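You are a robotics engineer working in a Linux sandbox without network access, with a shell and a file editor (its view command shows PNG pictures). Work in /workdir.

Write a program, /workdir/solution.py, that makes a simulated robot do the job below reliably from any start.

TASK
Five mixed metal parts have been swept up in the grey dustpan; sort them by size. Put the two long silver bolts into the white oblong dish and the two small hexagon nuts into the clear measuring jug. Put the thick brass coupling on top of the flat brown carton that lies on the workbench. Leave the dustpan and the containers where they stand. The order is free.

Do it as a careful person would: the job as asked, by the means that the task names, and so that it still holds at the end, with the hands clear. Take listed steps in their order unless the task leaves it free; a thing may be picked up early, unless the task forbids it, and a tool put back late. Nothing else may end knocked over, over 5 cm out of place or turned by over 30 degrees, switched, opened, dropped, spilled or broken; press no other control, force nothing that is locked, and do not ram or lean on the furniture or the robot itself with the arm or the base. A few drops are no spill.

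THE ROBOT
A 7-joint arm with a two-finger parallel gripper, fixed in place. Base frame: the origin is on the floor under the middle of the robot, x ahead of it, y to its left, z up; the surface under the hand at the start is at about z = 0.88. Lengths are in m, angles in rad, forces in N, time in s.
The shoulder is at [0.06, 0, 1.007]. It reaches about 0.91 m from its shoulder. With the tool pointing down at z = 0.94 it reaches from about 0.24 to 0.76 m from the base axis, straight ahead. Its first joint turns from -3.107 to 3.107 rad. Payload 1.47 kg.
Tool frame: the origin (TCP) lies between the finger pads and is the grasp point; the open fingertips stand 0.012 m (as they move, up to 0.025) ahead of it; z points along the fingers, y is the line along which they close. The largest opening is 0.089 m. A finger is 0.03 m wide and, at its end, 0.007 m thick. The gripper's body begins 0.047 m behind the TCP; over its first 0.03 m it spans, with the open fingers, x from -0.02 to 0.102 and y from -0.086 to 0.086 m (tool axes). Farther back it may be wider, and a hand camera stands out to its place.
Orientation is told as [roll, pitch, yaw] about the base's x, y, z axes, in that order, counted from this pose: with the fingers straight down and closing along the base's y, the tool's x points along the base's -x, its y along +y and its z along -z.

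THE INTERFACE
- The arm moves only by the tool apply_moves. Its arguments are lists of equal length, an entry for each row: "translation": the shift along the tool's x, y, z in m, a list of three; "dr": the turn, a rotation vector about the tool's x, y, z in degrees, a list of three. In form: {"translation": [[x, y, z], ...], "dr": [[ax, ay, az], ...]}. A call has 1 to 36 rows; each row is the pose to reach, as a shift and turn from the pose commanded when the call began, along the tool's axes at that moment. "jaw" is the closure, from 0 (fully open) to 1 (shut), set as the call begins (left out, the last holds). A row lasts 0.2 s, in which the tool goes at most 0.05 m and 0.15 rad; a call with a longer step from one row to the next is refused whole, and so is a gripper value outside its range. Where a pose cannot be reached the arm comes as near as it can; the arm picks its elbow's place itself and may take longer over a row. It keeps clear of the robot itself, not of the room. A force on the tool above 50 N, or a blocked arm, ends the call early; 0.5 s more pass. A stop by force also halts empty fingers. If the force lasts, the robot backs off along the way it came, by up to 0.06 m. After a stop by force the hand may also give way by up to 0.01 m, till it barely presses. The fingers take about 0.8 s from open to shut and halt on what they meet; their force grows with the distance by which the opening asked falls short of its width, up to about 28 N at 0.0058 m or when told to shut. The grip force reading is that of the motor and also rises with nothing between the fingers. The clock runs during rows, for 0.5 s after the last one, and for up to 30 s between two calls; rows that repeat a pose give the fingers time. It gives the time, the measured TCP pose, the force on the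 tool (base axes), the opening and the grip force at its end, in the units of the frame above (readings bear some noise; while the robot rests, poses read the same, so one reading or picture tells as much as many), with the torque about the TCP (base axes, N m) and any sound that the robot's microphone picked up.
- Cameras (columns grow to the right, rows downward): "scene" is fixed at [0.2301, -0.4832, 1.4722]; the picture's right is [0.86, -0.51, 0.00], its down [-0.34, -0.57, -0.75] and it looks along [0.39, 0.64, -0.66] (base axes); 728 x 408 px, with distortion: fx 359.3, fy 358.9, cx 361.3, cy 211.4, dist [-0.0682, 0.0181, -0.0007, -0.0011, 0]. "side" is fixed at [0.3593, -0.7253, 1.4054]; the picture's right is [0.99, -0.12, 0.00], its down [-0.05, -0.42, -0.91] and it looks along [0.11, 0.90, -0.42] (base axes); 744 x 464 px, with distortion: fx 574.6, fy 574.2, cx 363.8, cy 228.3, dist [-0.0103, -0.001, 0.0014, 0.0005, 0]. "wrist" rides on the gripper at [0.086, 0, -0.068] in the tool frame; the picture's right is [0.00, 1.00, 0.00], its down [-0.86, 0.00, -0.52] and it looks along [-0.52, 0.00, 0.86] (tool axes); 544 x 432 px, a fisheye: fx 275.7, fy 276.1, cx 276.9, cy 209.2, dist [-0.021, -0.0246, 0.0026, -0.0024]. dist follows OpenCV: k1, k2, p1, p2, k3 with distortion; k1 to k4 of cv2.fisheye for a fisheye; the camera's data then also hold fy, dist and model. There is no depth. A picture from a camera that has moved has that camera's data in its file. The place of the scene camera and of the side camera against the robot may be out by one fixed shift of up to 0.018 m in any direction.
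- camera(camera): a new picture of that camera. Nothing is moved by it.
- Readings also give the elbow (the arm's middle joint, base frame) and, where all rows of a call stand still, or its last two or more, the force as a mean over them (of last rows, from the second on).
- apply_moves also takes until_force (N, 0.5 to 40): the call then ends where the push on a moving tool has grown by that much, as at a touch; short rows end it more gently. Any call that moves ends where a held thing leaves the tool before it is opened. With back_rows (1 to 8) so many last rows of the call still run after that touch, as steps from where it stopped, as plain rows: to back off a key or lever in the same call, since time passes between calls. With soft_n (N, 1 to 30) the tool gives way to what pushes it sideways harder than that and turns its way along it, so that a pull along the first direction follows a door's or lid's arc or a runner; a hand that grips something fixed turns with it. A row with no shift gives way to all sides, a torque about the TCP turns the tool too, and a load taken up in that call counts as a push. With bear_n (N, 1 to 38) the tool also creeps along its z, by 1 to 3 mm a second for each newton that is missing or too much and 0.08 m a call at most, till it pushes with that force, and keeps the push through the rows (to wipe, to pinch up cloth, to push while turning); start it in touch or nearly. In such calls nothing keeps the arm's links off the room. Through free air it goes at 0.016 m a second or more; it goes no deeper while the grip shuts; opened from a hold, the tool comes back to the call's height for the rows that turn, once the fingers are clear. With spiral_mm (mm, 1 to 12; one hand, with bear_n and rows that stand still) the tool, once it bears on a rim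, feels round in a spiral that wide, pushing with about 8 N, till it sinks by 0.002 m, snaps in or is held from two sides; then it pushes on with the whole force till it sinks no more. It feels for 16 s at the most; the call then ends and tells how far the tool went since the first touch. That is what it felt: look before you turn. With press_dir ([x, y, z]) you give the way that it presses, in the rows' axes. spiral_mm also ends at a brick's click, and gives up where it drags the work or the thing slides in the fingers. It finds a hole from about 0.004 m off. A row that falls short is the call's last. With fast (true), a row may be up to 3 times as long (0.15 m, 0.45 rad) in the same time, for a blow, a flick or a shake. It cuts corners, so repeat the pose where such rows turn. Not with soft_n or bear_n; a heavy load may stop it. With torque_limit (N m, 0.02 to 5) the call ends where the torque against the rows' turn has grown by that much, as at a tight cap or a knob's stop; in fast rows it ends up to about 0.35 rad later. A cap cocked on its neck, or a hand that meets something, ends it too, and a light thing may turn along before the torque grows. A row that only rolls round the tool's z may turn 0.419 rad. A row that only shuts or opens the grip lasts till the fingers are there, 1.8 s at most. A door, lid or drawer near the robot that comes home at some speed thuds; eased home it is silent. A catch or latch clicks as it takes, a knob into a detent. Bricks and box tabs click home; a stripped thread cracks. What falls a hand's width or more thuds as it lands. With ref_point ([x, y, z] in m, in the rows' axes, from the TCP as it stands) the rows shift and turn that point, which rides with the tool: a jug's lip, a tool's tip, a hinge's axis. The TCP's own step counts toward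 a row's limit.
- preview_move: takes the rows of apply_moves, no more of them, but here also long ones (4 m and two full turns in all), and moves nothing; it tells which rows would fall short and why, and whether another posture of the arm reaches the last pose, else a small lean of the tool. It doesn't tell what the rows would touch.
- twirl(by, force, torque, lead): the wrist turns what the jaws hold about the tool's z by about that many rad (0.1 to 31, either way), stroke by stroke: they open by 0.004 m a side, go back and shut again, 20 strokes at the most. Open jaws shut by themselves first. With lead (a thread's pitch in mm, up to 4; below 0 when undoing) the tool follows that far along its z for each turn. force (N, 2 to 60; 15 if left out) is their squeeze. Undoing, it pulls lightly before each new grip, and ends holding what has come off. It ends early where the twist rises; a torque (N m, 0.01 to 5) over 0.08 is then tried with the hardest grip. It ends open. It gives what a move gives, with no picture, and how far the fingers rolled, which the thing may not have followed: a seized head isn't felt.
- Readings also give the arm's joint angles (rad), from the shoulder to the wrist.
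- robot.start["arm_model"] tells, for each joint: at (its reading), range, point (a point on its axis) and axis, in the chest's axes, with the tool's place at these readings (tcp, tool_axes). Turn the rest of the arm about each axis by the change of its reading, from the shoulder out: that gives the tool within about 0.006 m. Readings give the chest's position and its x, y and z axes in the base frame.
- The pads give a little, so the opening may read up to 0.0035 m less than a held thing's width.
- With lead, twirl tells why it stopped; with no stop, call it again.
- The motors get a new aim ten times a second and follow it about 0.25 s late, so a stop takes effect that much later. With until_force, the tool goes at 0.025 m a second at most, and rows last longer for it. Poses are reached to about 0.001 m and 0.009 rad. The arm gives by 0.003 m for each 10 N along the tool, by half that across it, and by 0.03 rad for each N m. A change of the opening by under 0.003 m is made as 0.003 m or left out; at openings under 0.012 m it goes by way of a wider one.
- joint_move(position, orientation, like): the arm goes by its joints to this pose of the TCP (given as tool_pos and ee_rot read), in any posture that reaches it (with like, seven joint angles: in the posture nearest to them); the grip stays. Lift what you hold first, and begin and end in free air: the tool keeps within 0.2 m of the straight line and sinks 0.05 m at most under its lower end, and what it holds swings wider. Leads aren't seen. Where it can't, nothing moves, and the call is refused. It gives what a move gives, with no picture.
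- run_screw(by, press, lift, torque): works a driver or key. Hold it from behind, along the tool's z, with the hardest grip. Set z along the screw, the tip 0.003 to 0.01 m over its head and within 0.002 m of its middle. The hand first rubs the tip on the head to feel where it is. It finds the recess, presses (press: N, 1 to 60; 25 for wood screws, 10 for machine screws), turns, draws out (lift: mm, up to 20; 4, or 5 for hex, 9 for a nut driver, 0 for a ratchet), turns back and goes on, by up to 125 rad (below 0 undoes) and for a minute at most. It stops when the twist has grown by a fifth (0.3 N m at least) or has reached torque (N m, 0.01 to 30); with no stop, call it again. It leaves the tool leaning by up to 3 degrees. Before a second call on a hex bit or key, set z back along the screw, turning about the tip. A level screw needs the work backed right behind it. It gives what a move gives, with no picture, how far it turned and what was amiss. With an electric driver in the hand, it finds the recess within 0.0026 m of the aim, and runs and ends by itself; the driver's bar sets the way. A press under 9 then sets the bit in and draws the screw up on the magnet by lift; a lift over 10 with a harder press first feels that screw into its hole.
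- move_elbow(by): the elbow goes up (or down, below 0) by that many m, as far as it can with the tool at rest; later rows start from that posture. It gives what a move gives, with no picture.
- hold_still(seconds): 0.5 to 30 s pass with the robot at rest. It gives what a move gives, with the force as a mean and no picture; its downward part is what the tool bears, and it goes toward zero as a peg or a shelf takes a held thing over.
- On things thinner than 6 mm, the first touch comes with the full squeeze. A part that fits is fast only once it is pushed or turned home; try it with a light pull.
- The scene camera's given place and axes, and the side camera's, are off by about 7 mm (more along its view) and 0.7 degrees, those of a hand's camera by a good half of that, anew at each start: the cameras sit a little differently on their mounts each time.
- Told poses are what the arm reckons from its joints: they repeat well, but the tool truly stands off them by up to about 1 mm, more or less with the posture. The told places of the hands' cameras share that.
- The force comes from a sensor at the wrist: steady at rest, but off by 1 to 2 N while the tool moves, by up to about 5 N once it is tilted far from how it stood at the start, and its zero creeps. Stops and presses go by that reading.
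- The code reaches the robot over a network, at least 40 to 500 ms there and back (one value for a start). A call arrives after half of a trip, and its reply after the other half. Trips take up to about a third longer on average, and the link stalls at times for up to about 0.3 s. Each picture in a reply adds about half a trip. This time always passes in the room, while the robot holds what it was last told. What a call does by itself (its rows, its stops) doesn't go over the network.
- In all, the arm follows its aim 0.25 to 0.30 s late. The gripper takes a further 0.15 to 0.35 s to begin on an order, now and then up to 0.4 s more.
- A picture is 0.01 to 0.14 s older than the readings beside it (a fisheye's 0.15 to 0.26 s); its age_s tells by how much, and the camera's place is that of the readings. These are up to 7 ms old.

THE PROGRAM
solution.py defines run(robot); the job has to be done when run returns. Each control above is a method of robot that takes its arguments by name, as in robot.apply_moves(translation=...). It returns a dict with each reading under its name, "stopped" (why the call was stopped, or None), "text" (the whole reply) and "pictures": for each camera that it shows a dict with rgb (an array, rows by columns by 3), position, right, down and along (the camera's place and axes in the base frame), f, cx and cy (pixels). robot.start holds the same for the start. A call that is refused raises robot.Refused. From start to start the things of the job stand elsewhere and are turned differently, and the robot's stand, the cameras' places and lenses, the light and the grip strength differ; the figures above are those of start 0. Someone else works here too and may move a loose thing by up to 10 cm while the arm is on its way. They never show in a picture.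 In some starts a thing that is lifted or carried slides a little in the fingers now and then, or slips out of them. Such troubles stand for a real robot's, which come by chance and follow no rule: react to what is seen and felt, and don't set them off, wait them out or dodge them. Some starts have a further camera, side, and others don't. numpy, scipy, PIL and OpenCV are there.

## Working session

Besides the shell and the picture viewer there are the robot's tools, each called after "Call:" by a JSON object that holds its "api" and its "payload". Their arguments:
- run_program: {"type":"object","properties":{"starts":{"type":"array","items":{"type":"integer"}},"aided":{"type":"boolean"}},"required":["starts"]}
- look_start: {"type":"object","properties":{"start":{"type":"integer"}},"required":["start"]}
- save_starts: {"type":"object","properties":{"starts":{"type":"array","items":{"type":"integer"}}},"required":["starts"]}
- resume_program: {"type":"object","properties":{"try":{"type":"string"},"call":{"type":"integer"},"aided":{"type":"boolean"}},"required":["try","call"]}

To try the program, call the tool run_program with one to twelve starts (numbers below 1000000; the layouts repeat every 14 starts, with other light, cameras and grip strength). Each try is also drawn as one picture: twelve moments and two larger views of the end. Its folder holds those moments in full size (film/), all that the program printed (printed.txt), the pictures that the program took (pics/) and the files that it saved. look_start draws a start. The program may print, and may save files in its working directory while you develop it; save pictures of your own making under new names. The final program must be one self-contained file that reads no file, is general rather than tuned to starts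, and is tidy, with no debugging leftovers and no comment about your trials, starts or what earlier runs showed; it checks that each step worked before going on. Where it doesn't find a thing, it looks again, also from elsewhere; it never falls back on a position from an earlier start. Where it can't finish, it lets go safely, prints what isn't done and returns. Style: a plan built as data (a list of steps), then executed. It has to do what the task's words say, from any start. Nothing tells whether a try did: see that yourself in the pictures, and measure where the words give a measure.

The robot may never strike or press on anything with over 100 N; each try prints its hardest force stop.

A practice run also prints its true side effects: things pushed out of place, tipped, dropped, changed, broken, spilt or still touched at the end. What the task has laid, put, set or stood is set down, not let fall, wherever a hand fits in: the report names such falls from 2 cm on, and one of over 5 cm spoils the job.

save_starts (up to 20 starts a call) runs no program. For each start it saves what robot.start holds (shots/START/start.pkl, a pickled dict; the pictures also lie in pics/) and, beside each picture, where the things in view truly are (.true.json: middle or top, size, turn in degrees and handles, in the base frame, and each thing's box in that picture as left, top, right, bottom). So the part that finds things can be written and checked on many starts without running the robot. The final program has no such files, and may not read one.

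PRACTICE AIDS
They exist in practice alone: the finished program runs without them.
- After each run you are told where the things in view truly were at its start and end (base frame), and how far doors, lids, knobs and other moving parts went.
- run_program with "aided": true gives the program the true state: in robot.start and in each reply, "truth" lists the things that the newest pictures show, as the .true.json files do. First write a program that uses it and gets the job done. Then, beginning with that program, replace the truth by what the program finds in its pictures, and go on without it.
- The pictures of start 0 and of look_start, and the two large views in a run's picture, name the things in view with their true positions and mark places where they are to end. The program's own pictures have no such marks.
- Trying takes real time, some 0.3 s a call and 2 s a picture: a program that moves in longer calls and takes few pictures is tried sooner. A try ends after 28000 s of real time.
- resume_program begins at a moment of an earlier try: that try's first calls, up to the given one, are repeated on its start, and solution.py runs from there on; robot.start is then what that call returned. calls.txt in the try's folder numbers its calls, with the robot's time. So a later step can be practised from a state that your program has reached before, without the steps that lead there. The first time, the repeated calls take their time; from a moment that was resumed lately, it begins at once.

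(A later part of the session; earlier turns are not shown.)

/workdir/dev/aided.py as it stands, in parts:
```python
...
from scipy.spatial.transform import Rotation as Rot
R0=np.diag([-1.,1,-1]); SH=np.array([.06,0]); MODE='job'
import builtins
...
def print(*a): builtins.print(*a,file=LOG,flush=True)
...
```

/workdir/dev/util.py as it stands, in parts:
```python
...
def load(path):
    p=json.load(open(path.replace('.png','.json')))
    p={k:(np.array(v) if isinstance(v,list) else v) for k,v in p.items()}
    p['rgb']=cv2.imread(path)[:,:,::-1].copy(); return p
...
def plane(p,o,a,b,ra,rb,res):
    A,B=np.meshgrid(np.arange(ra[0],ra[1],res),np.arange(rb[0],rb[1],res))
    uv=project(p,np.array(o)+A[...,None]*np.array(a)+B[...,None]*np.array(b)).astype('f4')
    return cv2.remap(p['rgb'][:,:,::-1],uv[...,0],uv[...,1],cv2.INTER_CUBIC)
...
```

Call:
{"api": "run_program", "payload": {"starts": [7,8,9,10,11,12,13,14], "aided": true}}

```text
start 7: the program ran to its end; ended at 170 s after 112 calls; force stops 0; side effects: none; picture: runs/007_start7/film.png
truly, at the start (base frame, m): bolt middle [0.53, 0.119, 0.892], turned -90.0 degrees; soaking dish middle [0.692, -0.024, 0.922], turned -88.0 degrees; bolt middle [0.41, 0.119, 0.892], turned -90.0 degrees; nut middle [0.49, 0.069, 0.888], turned -90.0 degrees; measuring jug middle [0.473, -0.435, 0.952], turned -71.0 degrees; nut middle [0.46, 0.139, 0.888], turned -90.0 degrees; brass coupling middle [0.44, 0.069, 0.898], turned -90.0 degrees; water panel carton middle [0.601, 0.529, 0.905], turned 0.0 degrees; hose clip middle [0.37, -0.131, 0.886], turned -90.0 degrees; dustpan middle [0.47, 0.157, 0.912], turned -90.0 degrees
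truly, at the end (base frame, m): bolt middle [0.692, -0.028, 0.893], turned -179.0 degrees; soaking dish middle [0.692, -0.024, 0.922], turned -88.0 degrees; bolt middle [0.69, 0.022, 0.893], turned -179.0 degrees; nut middle [0.469, -0.421, 0.888], turned -137.0 degrees; measuring jug middle [0.473, -0.435, 0.952], turned -71.0 degrees; nut middle [0.466, -0.421, 0.896], turned -138.0 degrees; brass coupling middle [0.502, 0.47, 0.944], turned -132.0 degrees; water panel carton middle [0.601, 0.529, 0.905], turned 0.0 degrees; power switch middle [0.714, -0.445, 1.126], turned to 0.0 degrees (shut 0.0, open 70.0); water valve lever middle [0.606, -0.475, 0.945], turned to 0.0 degrees (shut 0.0, open 90.0); humidity dial middle [0.715, -0.485, 1.228], turned to 0.0 degrees (shut 0.0, open 270.0); blower switch middle [0.714, -0.525, 1.126], turned to 0.0 degrees (shut 0.0, open 70.0); hose clip middle [0.37, -0.131, 0.886], turned -90.0 degrees; humidifier door middle [0.668, -0.788, 1.177], turned to 0.1 degrees (shut 0.0, open 112.0)
truly, parts that move: humidity dial turns from 0 (shut) to 270 (open) degrees: 0 at the start, 0 to 0 on the way, 0 at the end; power switch turns from 0 (shut) to 70 (open) degrees: 0 at the start, 0 to 0 on the way, 0 at the end; tuck tongue turns from 0 (shut) to 95 (open) degrees: -0 at the start, -0 to -0 on the way, -0 at the end; carton flap turns from 0 (shut) to 170 (open) degrees: -0 at the start, -0 to -0 on the way, -0 at the end; water valve lever turns from 0 (shut) to 90 (open) degrees: 0 at the start, 0 to 0 on the way, 0 at the end; blower switch turns from 0 (shut) to 70 (open) degrees: 0 at the start, 0 to 0 on the way, 0 at the end; humidifier door turns from 0 (shut) to 112 (open) degrees: 0.1 at the start, 0.1 to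 0.1 on the way, 0.1 at the end

start 8: the program ran to its end; ended at 284 s after 150 calls; force stops 0; side effects: none; picture: runs/007_start8/film.png
truly, at the start (base frame, m): bolt middle [0.43, -0.046, 0.892], turned -90.0 degrees; soaking dish middle [0.734, -0.113, 0.922], turned -96.0 degrees; bolt middle [0.31, -0.046, 0.892], turned -90.0 degrees; nut middle [0.39, -0.096, 0.888], turned -90.0 degrees; measuring jug middle [0.438, -0.485, 0.952], turned -13.0 degrees; nut middle [0.36, -0.026, 0.888], turned -90.0 degrees; brass coupling middle [0.34, -0.096, 0.898], turned -90.0 degrees; water panel carton middle [0.501, 0.364, 0.905], turned 0.0 degrees; humidity dial middle [0.615, -0.435, 1.228], turned to 0.0 degrees (shut 0.0, open 270.0); power switch middle [0.614, -0.395, 1.126], turned to 0.0 degrees (shut 0.0, open 70.0); hose clip middle [0.27, -0.296, 0.886], turned -90.0 degrees; dustpan middle [0.372, -0.009, 0.912], turned -90.0 degrees; blower switch middle [0.614, -0.475, 1.126], turned to 0.0 degrees (shut 0.0, open 70.0); water valve lever middle [0.506, -0.425, 0.945], turned to 0.0 degrees (shut 0.0, open 90.0)
truly, at the end (base frame, m): bolt middle [0.742, -0.072, 0.893], turned -8.0 degrees; soaking dish middle [0.734, -0.113, 0.922], turned -96.0 degrees; bolt middle [0.736, -0.122, 0.893], turned -7.0 degrees; nut middle [0.394, -0.468, 0.892], turned -17.0 degrees; measuring jug middle [0.438, -0.485, 0.952], turned -13.0 degrees; nut middle [0.426, -0.48, 0.888], turned 32.0 degrees; brass coupling middle [0.397, 0.306, 0.944], turned 44.0 degrees; water panel carton middle [0.501, 0.364, 0.905], turned 0.0 degrees; blower switch middle [0.614, -0.475, 1.126], turned to 0.0 degrees (shut 0.0, open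 70.0); humidity dial middle [0.615, -0.435, 1.228], turned to 0.0 degrees (shut 0.0, open 270.0); power switch middle [0.614, -0.395, 1.126], turned to 0.0 degrees (shut 0.0, open 70.0); water valve lever middle [0.506, -0.425, 0.945], turned to 0.0 degrees (shut 0.0, open 90.0); humidifier door middle [0.568, -0.738, 1.177], turned to 0.1 degrees (shut 0.0, open 112.0); hose clip middle [0.27, -0.296, 0.886], turned -90.0 degrees; scaly water panel middle [0.638, -0.74, 1.153], turned -90.0 degrees; old pad frame middle [0.638, -0.74, 1.149], turned -90.0 degrees
truly, parts that move: humidity dial turns from 0 (shut) to 270 (open) degrees: 0 at the start, 0 to 0 on the way, 0 at the end; power switch turns from 0 (shut) to 70 (open) degrees: 0 at the start, 0 to 0 on the way, 0 at the end; blower switch turns from 0 (shut) to 70 (open) degrees: 0 at the start, 0 to 0 on the way, 0 at the end; water valve lever turns from 0 (shut) to 90 (open) degrees: 0 at the start, 0 to 0 on the way, 0 at the end; tuck tongue turns from 0 (shut) to 95 (open) degrees: -0 at the start, -0 to -0 on the way, -0 at the end; carton flap turns from 0 (shut) to 170 (open) degrees: -0 at the start, -0 to 0.1 on the way, 0.1 at the end; humidifier door turns from 0 (shut) to 112 (open) degrees: 0.1 at the start, 0.1 to 0.1 on the way, 0.1 at the end

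start 9: the program ran to its end; ended at 190 s after 112 calls; force stops 0; side effects: none; picture: runs/007_start9/film.png
truly, at the start (base frame, m): bolt middle [0.48, -0.029, 0.892], turned -90.0 degrees; soaking dish middle [0.666, -0.084, 0.922], turned 101.0 degrees; bolt middle [0.36, -0.029, 0.892], turned -90.0 degrees; nut middle [0.44, -0.079, 0.888], turned -90.0 degrees; measuring jug middle [0.463, -0.368, 0.952], turned 36.0 degrees; nut middle [0.41, -0.009, 0.888], turned -90.0 degrees; brass coupling middle [0.39, -0.079, 0.898], turned -90.0 degrees; water panel carton middle [0.551, 0.381, 0.905], turned 0.0 degrees; dustpan middle [0.42, 0.009, 0.912], turned -90.0 degrees
truly, at the end (base frame, m): bolt middle [0.652, -0.015, 0.893], turned 10.0 degrees; soaking dish middle [0.666, -0.084, 0.922], turned 101.0 degrees; bolt middle [0.663, -0.065, 0.893], turned 10.0 degrees; nut middle [0.487, -0.365, 0.888], turned 166.0 degrees; measuring jug middle [0.463, -0.368, 0.952], turned 36.0 degrees; nut middle [0.455, -0.374, 0.892], turned 73.0 degrees; brass coupling middle [0.452, 0.318, 0.944], turned 40.0 degrees; water panel carton middle [0.551, 0.381, 0.905], turned 0.0 degrees; power switch middle [0.664, -0.395, 1.126], turned to 0.0 degrees (shut 0.0, open 70.0); humidity dial middle [0.665, -0.435, 1.228], turned to 0.0 degrees (shut 0.0, open 270.0); blower switch middle [0.664, -0.475, 1.126], turned to 0.0 degrees (shut 0.0, open 70.0); water valve lever middle [0.556, -0.425, 0.945], turned to 0.0 degrees (shut 0.0, open 90.0); hose clip middle [0.32, -0.279, 0.886], turned -90.0 degrees; humidifier door middle [0.618, -0.739, 1.177], turned to 0.1 degrees (shut 0.0, open 112.0); scaly water panel middle [0.688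, -0.74, 1.153], turned -90.0 degrees; old pad frame middle [0.688, -0.74, 1.149], turned -90.0 degrees
truly, parts that move: humidity dial turns from 0 (shut) to 270 (open) degrees: 0 at the start, 0 to 0 on the way, 0 at the end; power switch turns from 0 (shut) to 70 (open) degrees: 0 at the start, 0 to 0 on the way, 0 at the end; blower switch turns from 0 (shut) to 70 (open) degrees: 0 at the start, 0 to 0 on the way, 0 at the end; water valve lever turns from 0 (shut) to 90 (open) degrees: 0 at the start, 0 to 0 on the way, 0 at the end; carton flap turns from 0 (shut) to 170 (open) degrees: -0 at the start, -0 to -0 on the way, -0 at the end; tuck tongue turns from 0 (shut) to 95 (open) degrees: -0 at the start, -0 to -0 on the way, -0 at the end; humidifier door turns from 0 (shut) to 112 (open) degrees: 0.1 at the start, 0.1 to 0.1 on the way, 0.1 at the end

start 10: the program ran to its end; ended at 184 s after 112 calls; force stops 0; side effects: none; picture: runs/007_start10/film.png
truly, at the start (base frame, m): bolt middle [0.48, -0.034, 0.892], turned -90.0 degrees; soaking dish middle [0.722, -0.177, 0.922], turned 87.0 degrees; bolt middle [0.36, -0.034, 0.892], turned -90.0 degrees; nut middle [0.44, -0.084, 0.888], turned -90.0 degrees; measuring jug middle [0.509, -0.3, 0.952], turned -174.0 degrees; nut middle [0.41, -0.014, 0.888], turned -90.0 degrees; brass coupling middle [0.39, -0.084, 0.898], turned -90.0 degrees; water panel carton middle [0.551, 0.376, 0.905], turned 0.0 degrees
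truly, at the end (base frame, m): bolt middle [0.729, -0.107, 0.893], turned -5.0 degrees; soaking dish middle [0.722, -0.177, 0.922], turned 87.0 degrees; bolt middle [0.725, -0.158, 0.893], turned -5.0 degrees; nut middle [0.528, -0.298, 0.888], turned 59.0 degrees; measuring jug middle [0.509, -0.3, 0.952], turned -174.0 degrees; nut middle [0.493, -0.32, 0.888], turned 178.0 degrees; brass coupling middle [0.451, 0.315, 0.944], turned 39.0 degrees; water panel carton middle [0.551, 0.376, 0.905], turned 0.0 degrees; power switch middle [0.664, -0.445, 1.126], turned to 0.0 degrees (shut 0.0, open 70.0); humidity dial middle [0.665, -0.485, 1.228], turned to 0.0 degrees (shut 0.0, open 270.0); blower switch middle [0.664, -0.525, 1.126], turned to 0.0 degrees (shut 0.0, open 70.0); water valve lever middle [0.556, -0.475, 0.945], turned to 0.0 degrees (shut 0.0, open 90.0); hose clip middle [0.32, -0.284, 0.886], turned -90.0 degrees; dustpan middle [0.42, 0.004, 0.912], turned -90.0 degrees
truly, parts that move: carton flap turns from 0 (shut) to 170 (open) degrees: -0 at the start, -0 to -0 on the way, -0 at the end; humidity dial turns from 0 (shut) to 270 (open) degrees: 0 at the start, 0 to 0 on the way, 0 at the end; power switch turns from 0 (shut) to 70 (open) degrees: 0 at the start, 0 to 0 on the way, 0 at the end; blower switch turns from 0 (shut) to 70 (open) degrees: 0 at the start, 0 to 0 on the way, 0 at the end; water valve lever turns from 0 (shut) to 90 (open) degrees: 0 at the start, 0 to 0 on the way, 0 at the end

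start 11: the program ran to its end; ended at 182 s after 112 calls; force stops 0; side effects: none; picture: runs/007_start11/film.png
truly, at the start (base frame, m): bolt middle [0.438, 0.07, 0.892], turned -90.0 degrees; soaking dish middle [0.68, 0.166, 0.922], turned 19.0 degrees; bolt middle [0.318, 0.07, 0.892], turned -90.0 degrees; nut middle [0.398, 0.02, 0.888], turned -90.0 degrees; measuring jug middle [0.513, -0.167, 0.952], turned 7.0 degrees; nut middle [0.368, 0.09, 0.888], turned -90.0 degrees; brass coupling middle [0.348, 0.02, 0.898], turned -90.0 degrees; water panel carton middle [0.509, 0.48, 0.905], turned 0.0 degrees; hose clip middle [0.278, -0.18, 0.886], turned -90.0 degrees; dustpan middle [0.378, 0.108, 0.912], turned -90.0 degrees; power switch middle [0.664, -0.445, 1.126], turned to 0.0 degrees (shut 0.0, open 70.0); humidity dial middle [0.665, -0.485, 1.228], turned to 0.0 degrees (shut 0.0, open 270.0); water valve lever middle [0.556, -0.475, 0.945], turned to 0.0 degrees (shut 0.0, open 90.0)
truly, at the end (base frame, m): bolt middle [0.613, 0.143, 0.893], turned 109.0 degrees; soaking dish middle [0.68, 0.166, 0.922], turned 19.0 degrees; bolt middle [0.661, 0.16, 0.893], turned 108.0 degrees; nut middle [0.471, -0.18, 0.888], turned -32.0 degrees; measuring jug middle [0.513, -0.167, 0.952], turned 7.0 degrees; nut middle [0.505, -0.17, 0.888], turned -125.0 degrees; brass coupling middle [0.408, 0.42, 0.944], turned -130.0 degrees; water panel carton middle [0.509, 0.48, 0.905], turned 0.0 degrees; power switch middle [0.664, -0.445, 1.126], turned to 0.0 degrees (shut 0.0, open 70.0); hose clip middle [0.278, -0.18, 0.886], turned -90.0 degrees; water valve lever middle [0.556, -0.475, 0.945], turned to 0.0 degrees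 (shut 0.0, open 90.0); dustpan middle [0.378, 0.108, 0.912], turned -90.0 degrees
truly, parts that move: power switch turns from 0 (shut) to 70 (open) degrees: 0 at the start, 0 to 0 on the way, 0 at the end; humidity dial turns from 0 (shut) to 270 (open) degrees: 0 at the start, 0 to 0 on the way, 0 at the end; water valve lever turns from 0 (shut) to 90 (open) degrees: 0 at the start, 0 to 0 on the way, 0 at the end; blower switch turns from 0 (shut) to 70 (open) degrees: 0 at the start, 0 to 0 on the way, 0 at the end; tuck tongue turns from 0 (shut) to 95 (open) degrees: -0 at the start, -0 to -0 on the way, -0 at the end; carton flap turns from 0 (shut) to 170 (open) degrees: -0 at the start, -0 to -0 on the way, -0 at the end

start 12: the program ran to its end; ended at 172 s after 112 calls; force stops 0; side effects: none; picture: runs/007_start12/film.png
truly, at the start (base frame, m): bolt middle [0.475, 0.12, 0.892], turned -90.0 degrees; soaking dish middle [0.734, -0.097, 0.922], turned -8.0 degrees; bolt middle [0.355, 0.12, 0.892], turned -90.0 degrees; nut middle [0.435, 0.07, 0.888], turned -90.0 degrees; measuring jug middle [0.48, -0.125, 0.952], turned 80.0 degrees; nut middle [0.405, 0.14, 0.888], turned -90.0 degrees; brass coupling middle [0.385, 0.07, 0.898], turned -90.0 degrees; water panel carton middle [0.546, 0.53, 0.905], turned 0.0 degrees; dustpan middle [0.415, 0.158, 0.912], turned -90.0 degrees
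truly, at the end (base frame, m): bolt middle [0.665, -0.086, 0.893], turned 80.0 degrees; soaking dish middle [0.734, -0.097, 0.922], turned -8.0 degrees; bolt middle [0.716, -0.093, 0.893], turned 82.0 degrees; nut middle [0.491, -0.171, 0.892], turned 84.0 degrees; measuring jug middle [0.48, -0.125, 0.952], turned 80.0 degrees; nut middle [0.483, -0.124, 0.888], turned 142.0 degrees; brass coupling middle [0.445, 0.47, 0.944], turned -129.0 degrees; water panel carton middle [0.546, 0.53, 0.905], turned 0.0 degrees; power switch middle [0.614, -0.395, 1.126], turned to 0.0 degrees (shut 0.0, open 70.0); hose clip middle [0.315, -0.13, 0.886], turned -90.0 degrees; humidity dial middle [0.615, -0.435, 1.228], turned to 0.0 degrees (shut 0.0, open 270.0); water valve lever middle [0.506, -0.425, 0.945], turned to 0.0 degrees (shut 0.0, open 90.0); blower switch middle [0.614, -0.475, 1.126], turned to 0.0 degrees (shut 0.0, open 70.0); dustpan middle [0.415, 0.158, 0.912], turned -90.0 degrees
truly, parts that move: humidity dial turns from 0 (shut) to 270 (open) degrees: 0 at the start, 0 to 0 on the way, 0 at the end; power switch turns from 0 (shut) to 70 (open) degrees: 0 at the start, 0 to 0 on the way, 0 at the end; blower switch turns from 0 (shut) to 70 (open) degrees: 0 at the start, 0 to 0 on the way, 0 at the end; water valve lever turns from 0 (shut) to 90 (open) degrees: 0 at the start, 0 to 0 on the way, 0 at the end; carton flap turns from 0 (shut) to 170 (open) degrees: -0 at the start, -0 to -0 on the way, -0 at the end

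start 13: the program ran to its end; ended at 193 s after 112 calls; force stops 0; side effects: none; picture: runs/007_start13/film.png
truly, at the start (base frame, m): bolt middle [0.613, 0.12, 0.892], turned -90.0 degrees; soaking dish middle [0.81, 0.131, 0.922], turned -101.0 degrees; bolt middle [0.493, 0.12, 0.892], turned -90.0 degrees; nut middle [0.573, 0.07, 0.888], turned -90.0 degrees; measuring jug middle [0.427, -0.301, 0.952], turned 162.0 degrees; nut middle [0.543, 0.14, 0.888], turned -90.0 degrees; brass coupling middle [0.523, 0.07, 0.898], turned -90.0 degrees; water panel carton middle [0.684, 0.53, 0.905], turned 0.0 degrees; dustpan middle [0.553, 0.158, 0.912], turned -90.0 degrees
truly, at the end (base frame, m): bolt middle [0.801, 0.055, 0.892], turned 158.0 degrees; soaking dish middle [0.81, 0.131, 0.922], turned -101.0 degrees; bolt middle [0.816, 0.113, 0.893], turned 163.0 degrees; nut middle [0.441, -0.307, 0.888], turned -129.0 degrees; measuring jug middle [0.427, -0.301, 0.952], turned 162.0 degrees; nut middle [0.448, -0.326, 0.888], turned -172.0 degrees; brass coupling middle [0.588, 0.474, 0.944], turned -138.0 degrees; water panel carton middle [0.684, 0.53, 0.905], turned 0.0 degrees; power switch middle [0.664, -0.395, 1.126], turned to 0.0 degrees (shut 0.0, open 70.0); humidity dial middle [0.665, -0.435, 1.228], turned to 0.0 degrees (shut 0.0, open 270.0); water valve lever middle [0.556, -0.425, 0.945], turned to 0.0 degrees (shut 0.0, open 90.0); blower switch middle [0.664, -0.475, 1.126], turned to 0.0 degrees (shut 0.0, open 70.0); hose clip middle [0.453, -0.13, 0.886], turned -90.0 degrees
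truly, parts that move: humidity dial turns from 0 (shut) to 270 (open) degrees: 0 at the start, 0 to 0 on the way, 0 at the end; power switch turns from 0 (shut) to 70 (open) degrees: 0 at the start, 0 to 0 on the way, 0 at the end; blower switch turns from 0 (shut) to 70 (open) degrees: 0 at the start, 0 to 0 on the way, 0 at the end; water valve lever turns from 0 (shut) to 90 (open) degrees: 0 at the start, 0 to 0 on the way, 0 at the end; carton flap turns from 0 (shut) to 170 (open) degrees: -0 at the start, -0 to -0 on the way, -0 at the end

start 14: the program ran to its end; ended at 217 s after 123 calls; force stops 0; side effects: none; picture: runs/007_start14/film.png
truly, at the start (base frame, m): bolt middle [0.431, 0.12, 0.892], turned -90.0 degrees; soaking dish middle [0.672, 0.144, 0.922], turned -133.0 degrees; bolt middle [0.311, 0.12, 0.892], turned -90.0 degrees; nut middle [0.391, 0.07, 0.888], turned -90.0 degrees; measuring jug middle [0.571, -0.218, 0.952], turned -78.0 degrees; nut middle [0.361, 0.14, 0.888], turned -90.0 degrees; brass coupling middle [0.341, 0.07, 0.898], turned -90.0 degrees; water panel carton middle [0.502, 0.53, 0.905], turned 0.0 degrees; dustpan middle [0.371, 0.158, 0.912], turned -90.0 degrees; hose clip middle [0.271, -0.13, 0.886], turned -90.0 degrees
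truly, at the end (base frame, m): bolt middle [0.624, 0.093, 0.893], turned 135.0 degrees; soaking dish middle [0.672, 0.144, 0.922], turned -133.0 degrees; bolt middle [0.658, 0.13, 0.893], turned 135.0 degrees; nut middle [0.563, -0.19, 0.888], turned 112.0 degrees; measuring jug middle [0.571, -0.218, 0.952], turned -78.0 degrees; nut middle [0.587, -0.203, 0.888], turned -55.0 degrees; brass coupling middle [0.402, 0.47, 0.944], turned -126.0 degrees; water panel carton middle [0.502, 0.53, 0.905], turned 0.0 degrees; power switch middle [0.664, -0.395, 1.126], turned to 0.0 degrees (shut 0.0, open 70.0); humidity dial middle [0.665, -0.435, 1.228], turned to 0.0 degrees (shut 0.0, open 270.0); blower switch middle [0.664, -0.475, 1.126], turned to 0.0 degrees (shut 0.0, open 70.0); water valve lever middle [0.556, -0.425, 0.945], turned to 0.0 degrees (shut 0.0, open 90.0); hose clip middle [0.271, -0.13, 0.886], turned -90.0 degrees
truly, parts that move: humidity dial turns from 0 (shut) to 270 (open) degrees: 0 at the start, 0 to 0 on the way, 0 at the end; power switch turns from 0 (shut) to 70 (open) degrees: 0 at the start, 0 to 0 on the way, 0 at the end; blower switch turns from 0 (shut) to 70 (open) degrees: 0 at the start, 0 to 0 on the way, 0 at the end; water valve lever turns from 0 (shut) to 90 (open) degrees: 0 at the start, 0 to 0 on the way, 0 at the end; carton flap turns from 0 (shut) to 170 (open) degrees: -0 at the start, -0 to -0 on the way, -0 at the end
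```

```bash
cd /workdir; grep -H EVENT runs/007*/log.txt | sed -e "s/stopped in row.*//" -e "s/'size.*'yaw'/yaw/" | cut -c1-200; sed "s/MODE='job'/MODE='drop'/" dev/aided.py > solution.py; cat runs/007_start8/log.txt | cut -c1-100 | sed -n 5,22p
```

```text
runs/007_start14/log.txt:EVENT miss bolt [0.311 0.12 ] 110.7
runs/007_start14/log.txt:EVENT fell to {'name': 'bolt', 'centre': [0.346, 0.065, 0.893], yaw: -82.0, 'tilt': 0, 'foot_top_z': [0.884, 0.902]}
runs/007_start8/log.txt:EVENT slip bolt [0.3099, -0.0464, 1.0485] 121.3 
runs/007_start8/log.txt:EVENT fell to {'name': 'bolt', 'centre': [0.309, -0.059, 0.893], yaw: -85.0, 'tilt': 0, 'foot_top_z': [0.884, 0.901]}
runs/007_start8/log.txt:EVENT slip nut [0.3933, -0.1509, 1.0932] 179.2 
runs/007_start8/log.txt:EVENT fell to {'name': 'nut', 'centre': [0.404, -0.113, 0.892], yaw: 76.0, 'tilt': 90, 'foot_top_z': [0.88, 0.905]}
runs/007_start8/log.txt:EVENT slip nut [0.4032, -0.1609, 1.0913] 200.3 
runs/007_start8/log.txt:EVENT fell to {'name': 'nut', 'centre': [0.36, -0.026, 0.888], yaw: -90.0, 'tilt': 0, 'foot_top_z': [0.883, 0.892]}
go [ 0.372 -0.069  1.105] -> [0.3718, -0.0684, 1.1046]  [-0.2, 0.0, 0.1] 0.0888 [-0.602, -0.552, 0.2
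go [ 0.34  -0.066  0.99 ] -> [0.3399, -0.0666, 0.9905]  [0.0, 0.1, -0.1] 0.0501 [-0.539, -0.681, 0.2
pick {'name': 'brass coupling', 'centre': [0.34, -0.096, 0.898], 'size': [0.052, 0.031, 0.027], 'yaw
go [ 0.34  -0.096  0.945] -> [0.3408, -0.0963, 0.9438]  [0.1, 0.3, -0.1] 0.0501 [-0.572, -0.599, 0.2
go [ 0.34  -0.096  0.925] -> [0.3396, -0.0961, 0.9259]  [-0.1, 0.0, 0.0] 0.0501 [-0.567, -0.59, 0.22
go [ 0.34  -0.096  0.91 ] -> [0.3399, -0.0963, 0.9098]  [-0.1, 0.1, 0.2] 0.0501 [-0.567, -0.557, 0.2
jaw [0] -> [0.3399, -0.0963, 0.9097]  [-0.1, 0.1, 0.1] 0.0309 [-0.567, -0.557, 0.232, 2.709, 0.143, 
go [ 0.34  -0.096  1.08 ] -> [0.34, -0.0958, 1.0805]  [0.0, -0.2, -1.0] 0.0309 [-0.576, -0.63, 0.173
go [0.401 0.304 1.197] -> [0.3993, 0.3045, 1.1976]  [0.0, -0.2, -1.0] 0.0303 [0.157, 0.031, 0.592, 1
go [0.401 0.304 1.047] -> [0.4011, 0.3044, 1.0473]  [-0.2, 0.4, -0.3] 0.0303 [0.145, -0.093, 0.559, 
go [0.401 0.304 0.973] -> [0.4012, 0.3037, 0.9727]  [-0.1, -0.1, -0.6] 0.0303 [0.154, -0.052, 0.564,
go [0.401 0.304 0.947] -> [0.4013, 0.3043, 0.9569] stopped in row 14: the force on the tool changed 
go [0.401 0.304 0.959] -> [0.4007, 0.3039, 0.9591]  [-0.2, 0.0, -0.6] 0.0303 [0.157, -0.038, 0.565, 
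jaw [0.044] -> [0.4008, 0.3038, 0.9592]  [0.0, 0.0, 0.0] 0.0444 [0.155, -0.042, 0.562, 2.105, 0.033,
go [0.401 0.304 1.057] -> [0.4006, 0.304, 1.0568]  [-0.1, 0.1, -0.1] 0.0444 [0.155, -0.091, 0.546, 1
go [0.401 0.304 1.197] -> [0.4014, 0.304, 1.1967]  [0.0, 0.2, 0.4] 0.0888 [0.185, 0.037, 0.564, 1.33
go [ 0.372 -0.069  1.105] -> [0.3705, -0.0684, 1.1045]  [-0.1, 0.2, -0.2] 0.0888 [-0.476, -0.545, 0.
go [ 0.43  -0.016  0.99 ] -> [0.4301, -0.0156, 0.9898]  [-0.3, 0.2, -0.1] 0.0315 [-0.429, -0.372, 0.
```

Call:
{"api": "run_program", "payload": {"starts": [21,23,25,30,31], "aided": true}}

```text
start 21: the program ran to its end; ended at 166 s after 98 calls; force stops 0; side effects: pipe coupling was dropped, not set down; bolt was dropped, not set down; bolt was dropped, not set down; bolt was let fall 16 cm into its place; bolt was let fall 17 cm into its place; brass coupling was let fall 16 cm into its place; picture: runs/008_start21/film.png
truly, at the start (base frame, m): bolt middle [0.53, 0.119, 0.892], turned -90.0 degrees; soaking dish middle [0.692, -0.024, 0.922], turned -88.0 degrees; bolt middle [0.41, 0.119, 0.892], turned -90.0 degrees; nut middle [0.49, 0.069, 0.888], turned -90.0 degrees; measuring jug middle [0.473, -0.435, 0.952], turned -71.0 degrees; nut middle [0.46, 0.139, 0.888], turned -90.0 degrees; brass coupling middle [0.44, 0.069, 0.898], turned -90.0 degrees; water panel carton middle [0.601, 0.529, 0.905], turned 0.0 degrees; hose clip middle [0.37, -0.131, 0.886], turned -90.0 degrees
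truly, at the end (base frame, m): bolt middle [0.438, -0.076, 0.885], turned 98.0 degrees; soaking dish middle [0.692, -0.024, 0.922], turned -88.0 degrees; bolt middle [0.684, 0.053, 0.889], turned 94.0 degrees; nut middle [0.546, 0.266, 0.884], turned 142.0 degrees; measuring jug middle [0.473, -0.435, 0.952], turned -71.0 degrees; nut middle [0.346, -0.358, 0.884], turned 150.0 degrees; brass coupling middle [0.494, -0.054, 0.893], turned 164.0 degrees; water panel carton middle [0.601, 0.529, 0.905], turned 0.0 degrees; hose clip middle [0.37, -0.131, 0.886], turned -90.0 degrees; dustpan middle [0.47, 0.157, 0.912], turned -90.0 degrees; power switch middle [0.714, -0.445, 1.126], turned to 0.0 degrees (shut 0.0, open 70.0); water valve lever middle [0.606, -0.475, 0.945], turned to 0.0 degrees (shut 0.0, open 90.0)
truly, parts that move: humidity dial turns from 0 (shut) to 270 (open) degrees: 0 at the start, 0 to 0 on the way, 0 at the end; power switch turns from 0 (shut) to 70 (open) degrees: 0 at the start, 0 to 0 on the way, 0 at the end; tuck tongue turns from 0 (shut) to 95 (open) degrees: -0 at the start, -0 to -0 on the way, -0 at the end; water valve lever turns from 0 (shut) to 90 (open) degrees: 0 at the start, 0 to 0 on the way, 0 at the end; carton flap turns from 0 (shut) to 170 (open) degrees: -0 at the start, -0 to -0 on the way, -0 at the end

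start 23: the program ran to its end; ended at 173 s after 103 calls; force stops 0; side effects: pipe coupling was dropped, not set down; bolt was dropped, not set down; bolt was dropped, not set down; bolt was let fall 15 cm into its place; bolt was let fall 15 cm into its place; brass coupling was let fall 12 cm into its place; picture: runs/008_start23/film.png
truly, at the start (base frame, m): bolt middle [0.48, -0.029, 0.892], turned -90.0 degrees; soaking dish middle [0.666, -0.084, 0.922], turned 101.0 degrees; bolt middle [0.36, -0.029, 0.892], turned -90.0 degrees; nut middle [0.44, -0.079, 0.888], turned -90.0 degrees; measuring jug middle [0.463, -0.368, 0.952], turned 36.0 degrees; nut middle [0.41, -0.009, 0.888], turned -90.0 degrees; brass coupling middle [0.39, -0.079, 0.898], turned -90.0 degrees; water panel carton middle [0.551, 0.381, 0.905], turned 0.0 degrees; dustpan middle [0.42, 0.009, 0.912], turned -90.0 degrees; hose clip middle [0.32, -0.279, 0.886], turned -90.0 degrees
truly, at the end (base frame, m): bolt middle [0.485, -0.274, 0.886], turned 46.0 degrees; soaking dish middle [0.666, -0.084, 0.922], turned 101.0 degrees; bolt middle [0.417, -0.109, 0.893], turned -79.0 degrees; nut middle [0.696, -0.03, 0.888], turned -4.0 degrees; measuring jug middle [0.463, -0.37, 0.952], turned 36.0 degrees; nut middle [0.457, 0.086, 0.888], turned 179.0 degrees; brass coupling middle [0.44, 0.282, 0.944], turned -93.0 degrees; water panel carton middle [0.551, 0.381, 0.905], turned 0.0 degrees; dustpan middle [0.42, 0.009, 0.912], turned -90.0 degrees; power switch middle [0.664, -0.395, 1.126], turned to 0.0 degrees (shut 0.0, open 70.0); blower switch middle [0.664, -0.475, 1.126], turned to 0.0 degrees (shut 0.0, open 70.0); water valve lever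 middle [0.556, -0.425, 0.945], turned to 0.0 degrees (shut 0.0, open 90.0)
truly, parts that move: humidity dial turns from 0 (shut) to 270 (open) degrees: 0 at the start, 0 to 0 on the way, 0 at the end; power switch turns from 0 (shut) to 70 (open) degrees: 0 at the start, 0 to 0 on the way, 0 at the end; blower switch turns from 0 (shut) to 70 (open) degrees: 0 at the start, 0 to 0 on the way, 0 at the end; water valve lever turns from 0 (shut) to 90 (open) degrees: 0 at the start, 0 to 0 on the way, 0 at the end; tuck tongue turns from 0 (shut) to 95 (open) degrees: -0 at the start, -0 to -0 on the way, -0 at the end; carton flap turns from 0 (shut) to 170 (open) degrees: -0 at the start, -0 to -0 on the way, -0 at the end

start 25: the program crashed; ended at 118 s after 80 calls; force stops 0; side effects: jug was pushed out of place; bolt is still touched; pipe coupling was dropped, not set down; bolt was dropped, not set down; bolt was dropped, not set down; bolt was let fall 15 cm into its place; picture: runs/008_start25/film.png
truly, at the start (base frame, m): bolt middle [0.438, 0.07, 0.892], turned -90.0 degrees; soaking dish middle [0.68, 0.166, 0.922], turned 19.0 degrees; bolt middle [0.318, 0.07, 0.892], turned -90.0 degrees; nut middle [0.398, 0.02, 0.888], turned -90.0 degrees; measuring jug middle [0.513, -0.167, 0.952], turned 7.0 degrees; nut middle [0.368, 0.09, 0.888], turned -90.0 degrees; brass coupling middle [0.348, 0.02, 0.898], turned -90.0 degrees; water panel carton middle [0.509, 0.48, 0.905], turned 0.0 degrees; dustpan middle [0.378, 0.108, 0.912], turned -90.0 degrees; hose clip middle [0.278, -0.18, 0.886], turned -90.0 degrees
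truly, at the end (base frame, m): bolt middle [0.38, -0.067, 0.886], turned -13.0 degrees; soaking dish middle [0.68, 0.166, 0.922], turned 19.0 degrees; bolt middle [0.275, 0.014, 1.058], turned -130.0 degrees; nut middle [0.385, 0.021, 0.888], turned -92.0 degrees; measuring jug middle [0.494, -0.22, 0.952], turned 2.0 degrees; nut middle [0.358, 0.092, 0.888], turned -92.0 degrees; brass coupling middle [0.448, -0.128, 0.893], turned -106.0 degrees; water panel carton middle [0.509, 0.48, 0.905], turned 0.0 degrees; dustpan middle [0.368, 0.11, 0.912], turned -92.0 degrees; hose clip middle [0.278, -0.18, 0.886], turned -90.0 degrees
truly, parts that move: humidity dial turns from 0 (shut) to 270 (open) degrees: 0 at the start, 0 to 0 on the way, 0 at the end; power switch turns from 0 (shut) to 70 (open) degrees: 0 at the start, 0 to 0 on the way, 0 at the end; blower switch turns from 0 (shut) to 70 (open) degrees: 0 at the start, 0 to 0 on the way, 0 at the end; tuck tongue turns from 0 (shut) to 95 (open) degrees: -0 at the start, -0 to -0 on the way, -0 at the end; carton flap turns from 0 (shut) to 170 (open) degrees: -0 at the start, -0 to -0 on the way, -0 at the end; water valve lever turns from 0 (shut) to 90 (open) degrees: 0 at the start, 0 to 0 on the way, 0 at the end
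Traceback (most recent call last):
  File "solution.py", line 124, in run
    try: step(name,dest,lost); break
         ~~~~^^^^^^^^^^^^^^^^
  File "solution.py", line 79, in step
    c=S['drops'].pop(); yaw=az(c)+rng.uniform(1,5); q=stand(np.r_[c,1.08],yaw,0); go(*q); jaw(.05);
                                                                                  ~~^^^^
  File "solution.py", line 45, in go
    S['r']=r=robot.apply_moves(translation=tr,dr=dr,**k); show('go',p)
             ~~~~~~~~~~~~~~~~~^^^^^^^^^^^^^^^^^^^^^^^^^^
Refused: row 1 steps farther than a row can; nothing moved

start 30: the program ran to its end; ended at 161 s after 93 calls; force stops 0; side effects: hose clip tipped; pipe coupling on the floor; hose clip was pushed out of place; pipe coupling was dropped, not set down; bolt was dropped, not set down; bolt was let fall 16 cm into its place; picture: runs/008_start30/film.png
truly, at the start (base frame, m): bolt middle [0.48, 0.154, 0.892], turned -90.0 degrees; soaking dish middle [0.622, -0.075, 0.922], turned 0.0 degrees; bolt middle [0.36, 0.154, 0.892], turned -90.0 degrees; nut middle [0.44, 0.104, 0.888], turned -90.0 degrees; measuring jug middle [0.329, -0.308, 0.952], turned -166.0 degrees; nut middle [0.41, 0.174, 0.888], turned -90.0 degrees; brass coupling middle [0.39, 0.104, 0.898], turned -90.0 degrees; water panel carton middle [0.551, 0.564, 0.905], turned 0.0 degrees; dustpan middle [0.42, 0.192, 0.912], turned -90.0 degrees; hose clip middle [0.32, -0.096, 0.886], turned -90.0 degrees
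truly, at the end (base frame, m): bolt middle [0.719, -0.067, 0.893], turned -71.0 degrees; soaking dish middle [0.621, -0.076, 0.922], turned 0.0 degrees; bolt middle [0.423, 0.029, 0.891], turned 69.0 degrees; nut middle [0.595, -0.071, 0.888], turned -176.0 degrees; measuring jug middle [0.329, -0.308, 0.952], turned -166.0 degrees; nut middle [0.472, 0.498, 0.934], turned -41.0 degrees; brass coupling middle [0.704, 0.192, 0.013], turned -114.0 degrees; water panel carton middle [0.551, 0.564, 0.905], turned 0.0 degrees; tuck tongue middle [0.385, 0.564, 0.927], turned to -0.0 degrees (shut 0.0, open 95.0); carton flap middle [0.377, 0.564, 0.904], turned to -0.0 degrees (shut 0.0, open 170.0); dustpan middle [0.42, 0.192, 0.912], turned -90.0 degrees
truly, parts that move: tuck tongue turns from 0 (shut) to 95 (open) degrees: -0 at the start, -0 to -0 on the way, -0 at the end; humidity dial turns from 0 (shut) to 270 (open) degrees: 0 at the start, 0 to 0 on the way, 0 at the end; power switch turns from 0 (shut) to 70 (open) degrees: 0 at the start, 0 to 0 on the way, 0 at the end; blower switch turns from 0 (shut) to 70 (open) degrees: 0 at the start, 0 to 0 on the way, 0 at the end; water valve lever turns from 0 (shut) to 90 (open) degrees: 0 at the start, 0 to 0 on the way, 0 at the end; carton flap turns from 0 (shut) to 170 (open) degrees: -0 at the start, -0 to -0 on the way, -0 at the end

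start 31: the program ran to its end; ended at 251 s after 142 calls; force stops 0; side effects: pipe coupling was dropped, not set down; bolt was dropped, not set down; bolt was let fall 17 cm into its place; brass coupling was let fall 16 cm into its place; picture: runs/008_start31/film.png
truly, at the start (base frame, m): bolt middle [0.247, 0.487, 0.892], turned -45.0 degrees; soaking dish middle [0.504, 0.517, 0.922], turned -23.0 degrees; bolt middle [0.162, 0.402, 0.892], turned -45.0 degrees; nut middle [0.254, 0.424, 0.888], turned -45.0 degrees; measuring jug middle [0.433, 0.102, 0.952], turned -116.0 degrees; nut middle [0.183, 0.452, 0.888], turned -45.0 degrees; brass coupling middle [0.218, 0.388, 0.898], turned -45.0 degrees; water panel carton middle [0.007, 0.827, 0.905], turned 45.0 degrees; dustpan middle [0.177, 0.472, 0.912], turned -45.0 degrees
truly, at the end (base frame, m): bolt middle [0.372, 0.423, 0.889], turned 161.0 degrees; soaking dish middle [0.504, 0.517, 0.922], turned -23.0 degrees; bolt middle [0.062, 0.591, 0.886], turned 103.0 degrees; nut middle [-0.021, 0.697, 0.934], turned -31.0 degrees; measuring jug middle [0.433, 0.102, 0.952], turned -116.0 degrees; nut middle [0.321, 0.373, 0.885], turned -64.0 degrees; brass coupling middle [0.377, 0.388, 0.894], turned -63.0 degrees; water panel carton middle [0.007, 0.827, 0.905], turned 45.0 degrees; dustpan middle [0.177, 0.472, 0.912], turned -45.0 degrees; hose clip middle [0.31, 0.197, 0.886], turned -45.0 degrees; power switch middle [0.713, 0.226, 1.126], turned to 0.0 degrees (shut 0.0, open 70.0)
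truly, parts that move: humidity dial turns from 0 (shut) to 270 (open) degrees: 0 at the start, 0 to 0 on the way, 0 at the end; power switch turns from 0 (shut) to 70 (open) degrees: 0 at the start, 0 to 0 on the way, 0 at the end; blower switch turns from 0 (shut) to 70 (open) degrees: 0 at the start, 0 to 0 on the way, 0 at the end; water valve lever turns from 0 (shut) to 90 (open) degrees: 0 at the start, 0 to 0 on the way, 0 at the end; carton flap turns from 0 (shut) to 170 (open) degrees: -0 at the start, -0 to -0 on the way, -0 at the end; tuck tongue turns from 0 (shut) to 95 (open) degrees: -0 at the start, -0 to -0 on the way, -0 at the end
```

```bash
cd /workdir; grep -H EVENT runs/008*/log.txt | sed -e "s/stopped in row.*//" -e "s/'size.*'yaw'/yaw/" -e "s/'foot.*//" -e "s/{'name.*'centre'://" -e "s/runs.008_//" -e "s/.log.txt:EVENT//" | cut -c1-140; grep -A8 "slip nut .0.4032" runs/007_start8/log.txt | cut -c1-120; grep -B6 "miss" runs/007_start14/log.txt | cut -c1-170
cat >> dev/util.py <<'E'
def loadlog(run):
    log,T=pickle.load(open(f'{run}/log.pkl','rb'))
    for l in log:
        if l['pic']['rgb'].ndim<3: l['pic']['rgb']=cv2.imdecode(l['pic']['rgb'],1)
        l['run']=run
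    return log,T
def sheet(ims,n,f):
    while len(ims)%n: ims.append(np.zeros_like(ims[0]))
    cv2.imwrite(f,np.vstack([np.hstack(ims[i:i+n]) for i in range(0,len(ims),n)]))
E
python3 -c "
import sys; sys.path.insert(0,'dev')
from util import *
ims=[]
for run in sorted(glob.glob('runs/008*'))+['runs/007_start8','runs/006_start6']:
  log,T=loadlog(run); seen=set()
  for l in log:
    if l['tag'] not in ('search','close'): continue
    for t in l['truth']:
      if t['name'] in('bolt','nut','brass coupling') and np.linalg.norm(np.subtract(t['centre'],l['pos'])[:2])<.04 and (t['yaw'] not in (-90,-45) or t['tilt']) and (tuple(t['centre']),l['tag']) not in seen:
        seen.add((tuple(t['centre']),l['tag']))
        ims.append(plane(l['pic'],t['centre'],[1,0,0],[0,-1,0],(-.045,.045),(-.045,.045),.0006))
print(len(ims)); sheet(ims,12,'dev/a.png')
"
```

```text
start21 drop brass coupling [ 0.5   -0.003]  [0.494, -0.056, 0.893], yaw: 160.0, 'tilt': 120, 
start21 drop bolt [0.69039316 0.02201381]  [0.684, 0.053, 0.889], yaw: 94.0, 'tilt': 172, 
start21 drop bolt [ 0.45  -0.113]  [0.438, -0.076, 0.885], yaw: 98.0, 'tilt': 172, 
start21 drop nut [0.54  0.257]  [0.546, 0.266, 0.884], yaw: 142.0, 'tilt': 0, 
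start23 drop brass coupling [0.471 0.311]  [0.44, 0.282, 0.944], yaw: -93.0, 'tilt': 0, 
start23 drop bolt [ 0.4   -0.261]  [0.485, -0.274, 0.886], yaw: 46.0, 'tilt': 119, 
start23 drop bolt [ 0.45  -0.151]  [0.485, -0.274, 0.886], yaw: 46.0, 'tilt': 119, 
start23 drop nut [0.49  0.109]  [0.457, 0.086, 0.888], yaw: 179.0, 'tilt': 90, 
start23 drop nut [ 0.65264337 -0.0152861 ]  [0.696, -0.03, 0.888], yaw: -4.0, 'tilt': 0, 
start25 moved measuring jug [0.513, -0.167, 0.952] [0.524, -0.176, 0.952] 7.0 5.0 38.2
start25 drop brass coupling [ 0.408 -0.052]  [0.447, -0.128, 0.893], yaw: -106.0, 'tilt': 61, 
start25 moved measuring jug [0.524, -0.176, 0.952] [0.498, -0.204, 0.965] 5.0 -4.0 47.0
start25 moved measuring jug [0.498, -0.204, 0.965] [0.494, -0.22, 0.952] -4.0 2.0 54.7
start25 drop bolt [ 0.428 -0.132]  [0.38, -0.068, 0.886], yaw: -13.0, 'tilt': 168, 
start25 slip bolt [0.3185, 0.0703, 1.0799] 92.1 
start25 fell to  [0.283, 0.016, 0.89], yaw: -126.0, 'tilt': 120, 
start25 miss bolt [0.283 0.016] 104.8
start25 moved dustpan [0.378, 0.108, 0.912] [0.373, 0.108, 0.912] -90.0 -91.0 106.8
start25 fell to  [0.278, 0.016, 0.89], yaw: -127.0, 'tilt': 120, 
start30 moved hose clip [0.32, -0.096, 0.886] [0.326, -0.161, 0.885] -90.0 4.0 41.6
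start30 drop bolt [0.45  0.032]  [0.423, 0.029, 0.891], yaw: 69.0, 'tilt': 60, 
start30 drop nut [ 0.552 -0.075]  [0.595, -0.071, 0.888], yaw: -176.0, 'tilt': 180, 
start30 drop nut [0.471 0.494]  [0.472, 0.498, 0.934], yaw: -41.0, 'tilt': 0, 
start31 slip brass coupling [0.2179, 0.3885, 1.0272] 41.7 
start31 fell to  [0.225, 0.395, 0.898], yaw: -46.0, 'tilt': 60, 
start31 drop brass coupling [0.38206097 0.33764971]  [0.363, 0.369, 0.894], yaw: -66.0, 'tilt': 0, 
start31 drop bolt [0.1557868  0.59220815]  [0.247, 0.487, 0.892], yaw: -45.0, 'tilt': 0, 
start31 slip bolt [0.3555, 0.5195, 1.08] 127.7 
start31 fell to  [0.362, 0.409, 0.889], yaw: 143.0, 'tilt': 120, 
start31 miss bolt [0.362 0.409] 145.7
start31 fell to  [0.362, 0.409, 0.889], yaw: 143.0, 'tilt': 120, 
start31 miss bolt [0.362 0.409] 163.5
start31 fell to  [0.37, 0.42, 0.889], yaw: 157.0, 'tilt': 120, 
start31 miss bolt [0.37 0.42] 181.0
start31 fell to  [0.372, 0.423, 0.889], yaw: 161.0, 'tilt': 120, 
start31 drop nut [-7.10678119e-05  7.20933983e-01]  [-0.021, 0.697, 0.934], yaw: -31.0, 'tilt': 180, 
start31 drop nut [0.31135029 0.38007612]  [0.321, 0.373, 0.885], yaw: -64.0, 'tilt': 7, 
EVENT slip nut [0.4032, -0.1609, 1.0913] 200.3 stopped in row 5: the held thing left the tool; the commanded pose is now
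go [ 0.403 -0.161  1.091] -> [0.4034, -0.1609, 1.0914]  [-0.2, -0.3, 0.0] 0.0 [-0.197, -0.344, -0.195, 2.023, -0.068, 1.
EVENT fell to {'name': 'nut', 'centre': [0.36, -0.026, 0.888], 'size': [0.019, 0.016, 0.008], 'yaw': -90.0, 'tilt': 0, '
go [ 0.403 -0.161  1.125] -> [0.4025, -0.1609, 1.1251]  [-0.7, -0.4, -0.1] 0.0744 [-0.194, -0.323, -0.195, 1.908, -0.061
go [0.36  0.004 0.99 ] -> [0.36, 0.0039, 0.99]  [-0.3, -0.2, -0.2] 0.0345 [-0.286, -0.627, 0.246, 2.512, 0.15, 1.25, 1.4
pick {'name': 'nut', 'centre': [0.36, -0.026, 0.888], 'size': [0.019, 0.016, 0.008], 'yaw': -90.0, 'tilt': 0, 'foot_top_
go [ 0.36  -0.026  0.945] -> [0.3602, -0.0259, 0.9445]  [-0.4, 0.0, -0.1] 0.0345 [-0.314, -0.585, 0.206, 2.625, 0.131, 1
go [ 0.36  -0.026  0.925] -> [0.3597, -0.0257, 0.9253]  [-0.7, 0.0, -0.1] 0.0345 [-0.314, -0.562, 0.215, 2.667, 0.134, 1
go [ 0.36  -0.026  0.91 ] -> [0.3597, -0.0258, 0.9102]  [-0.4, 0.0, -0.1] 0.0345 [-0.314, -0.536, 0.22, 2.695, 0.138, 0.
go [0.311 0.09  0.99 ] -> [0.31, 0.0907, 0.9893]  [-0.1, -0.2, 0.1] 0.0325 [0.312, -0.749, 0.026, 2.602, 0.023, 1.286, -1.244] 103.7
pick {'name': 'bolt', 'centre': [0.311, 0.12, 0.892], 'size': [0.058, 0.02, 0.017], 'yaw': -90.0, 'tilt': 0, 'foot_top_z': [0.883, 0.901]}
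go [0.311 0.12  0.945] -> [0.3111, 0.1199, 0.9455]  [-0.2, -0.2, -0.1] 0.0325 [0.346, -0.668, 0.094, 2.681, 0.056, 1.129, -1.173] 105.5
go [0.311 0.12  0.925] -> [0.3116, 0.1199, 0.9249]  [0.4, 0.0, -0.1] 0.0325 [0.349, -0.642, 0.087, 2.728, 0.065, 1.058, -1.182] 107.2
go [0.311 0.12  0.91 ] -> [0.3109, 0.1202, 0.9098]  [0.1, -0.2, -0.4] 0.0325 [0.353, -0.625, 0.091, 2.761, 0.065, 1.004, -1.18] 109.1
jaw [0] -> [0.3109, 0.1201, 0.9099]  [0.1, -0.2, -0.2] 0.0 [0.353, -0.625, 0.091, 2.761, 0.065, 1.004, -1.18] 110.7
EVENT miss bolt [0.311 0.12 ] 110.7
54
```

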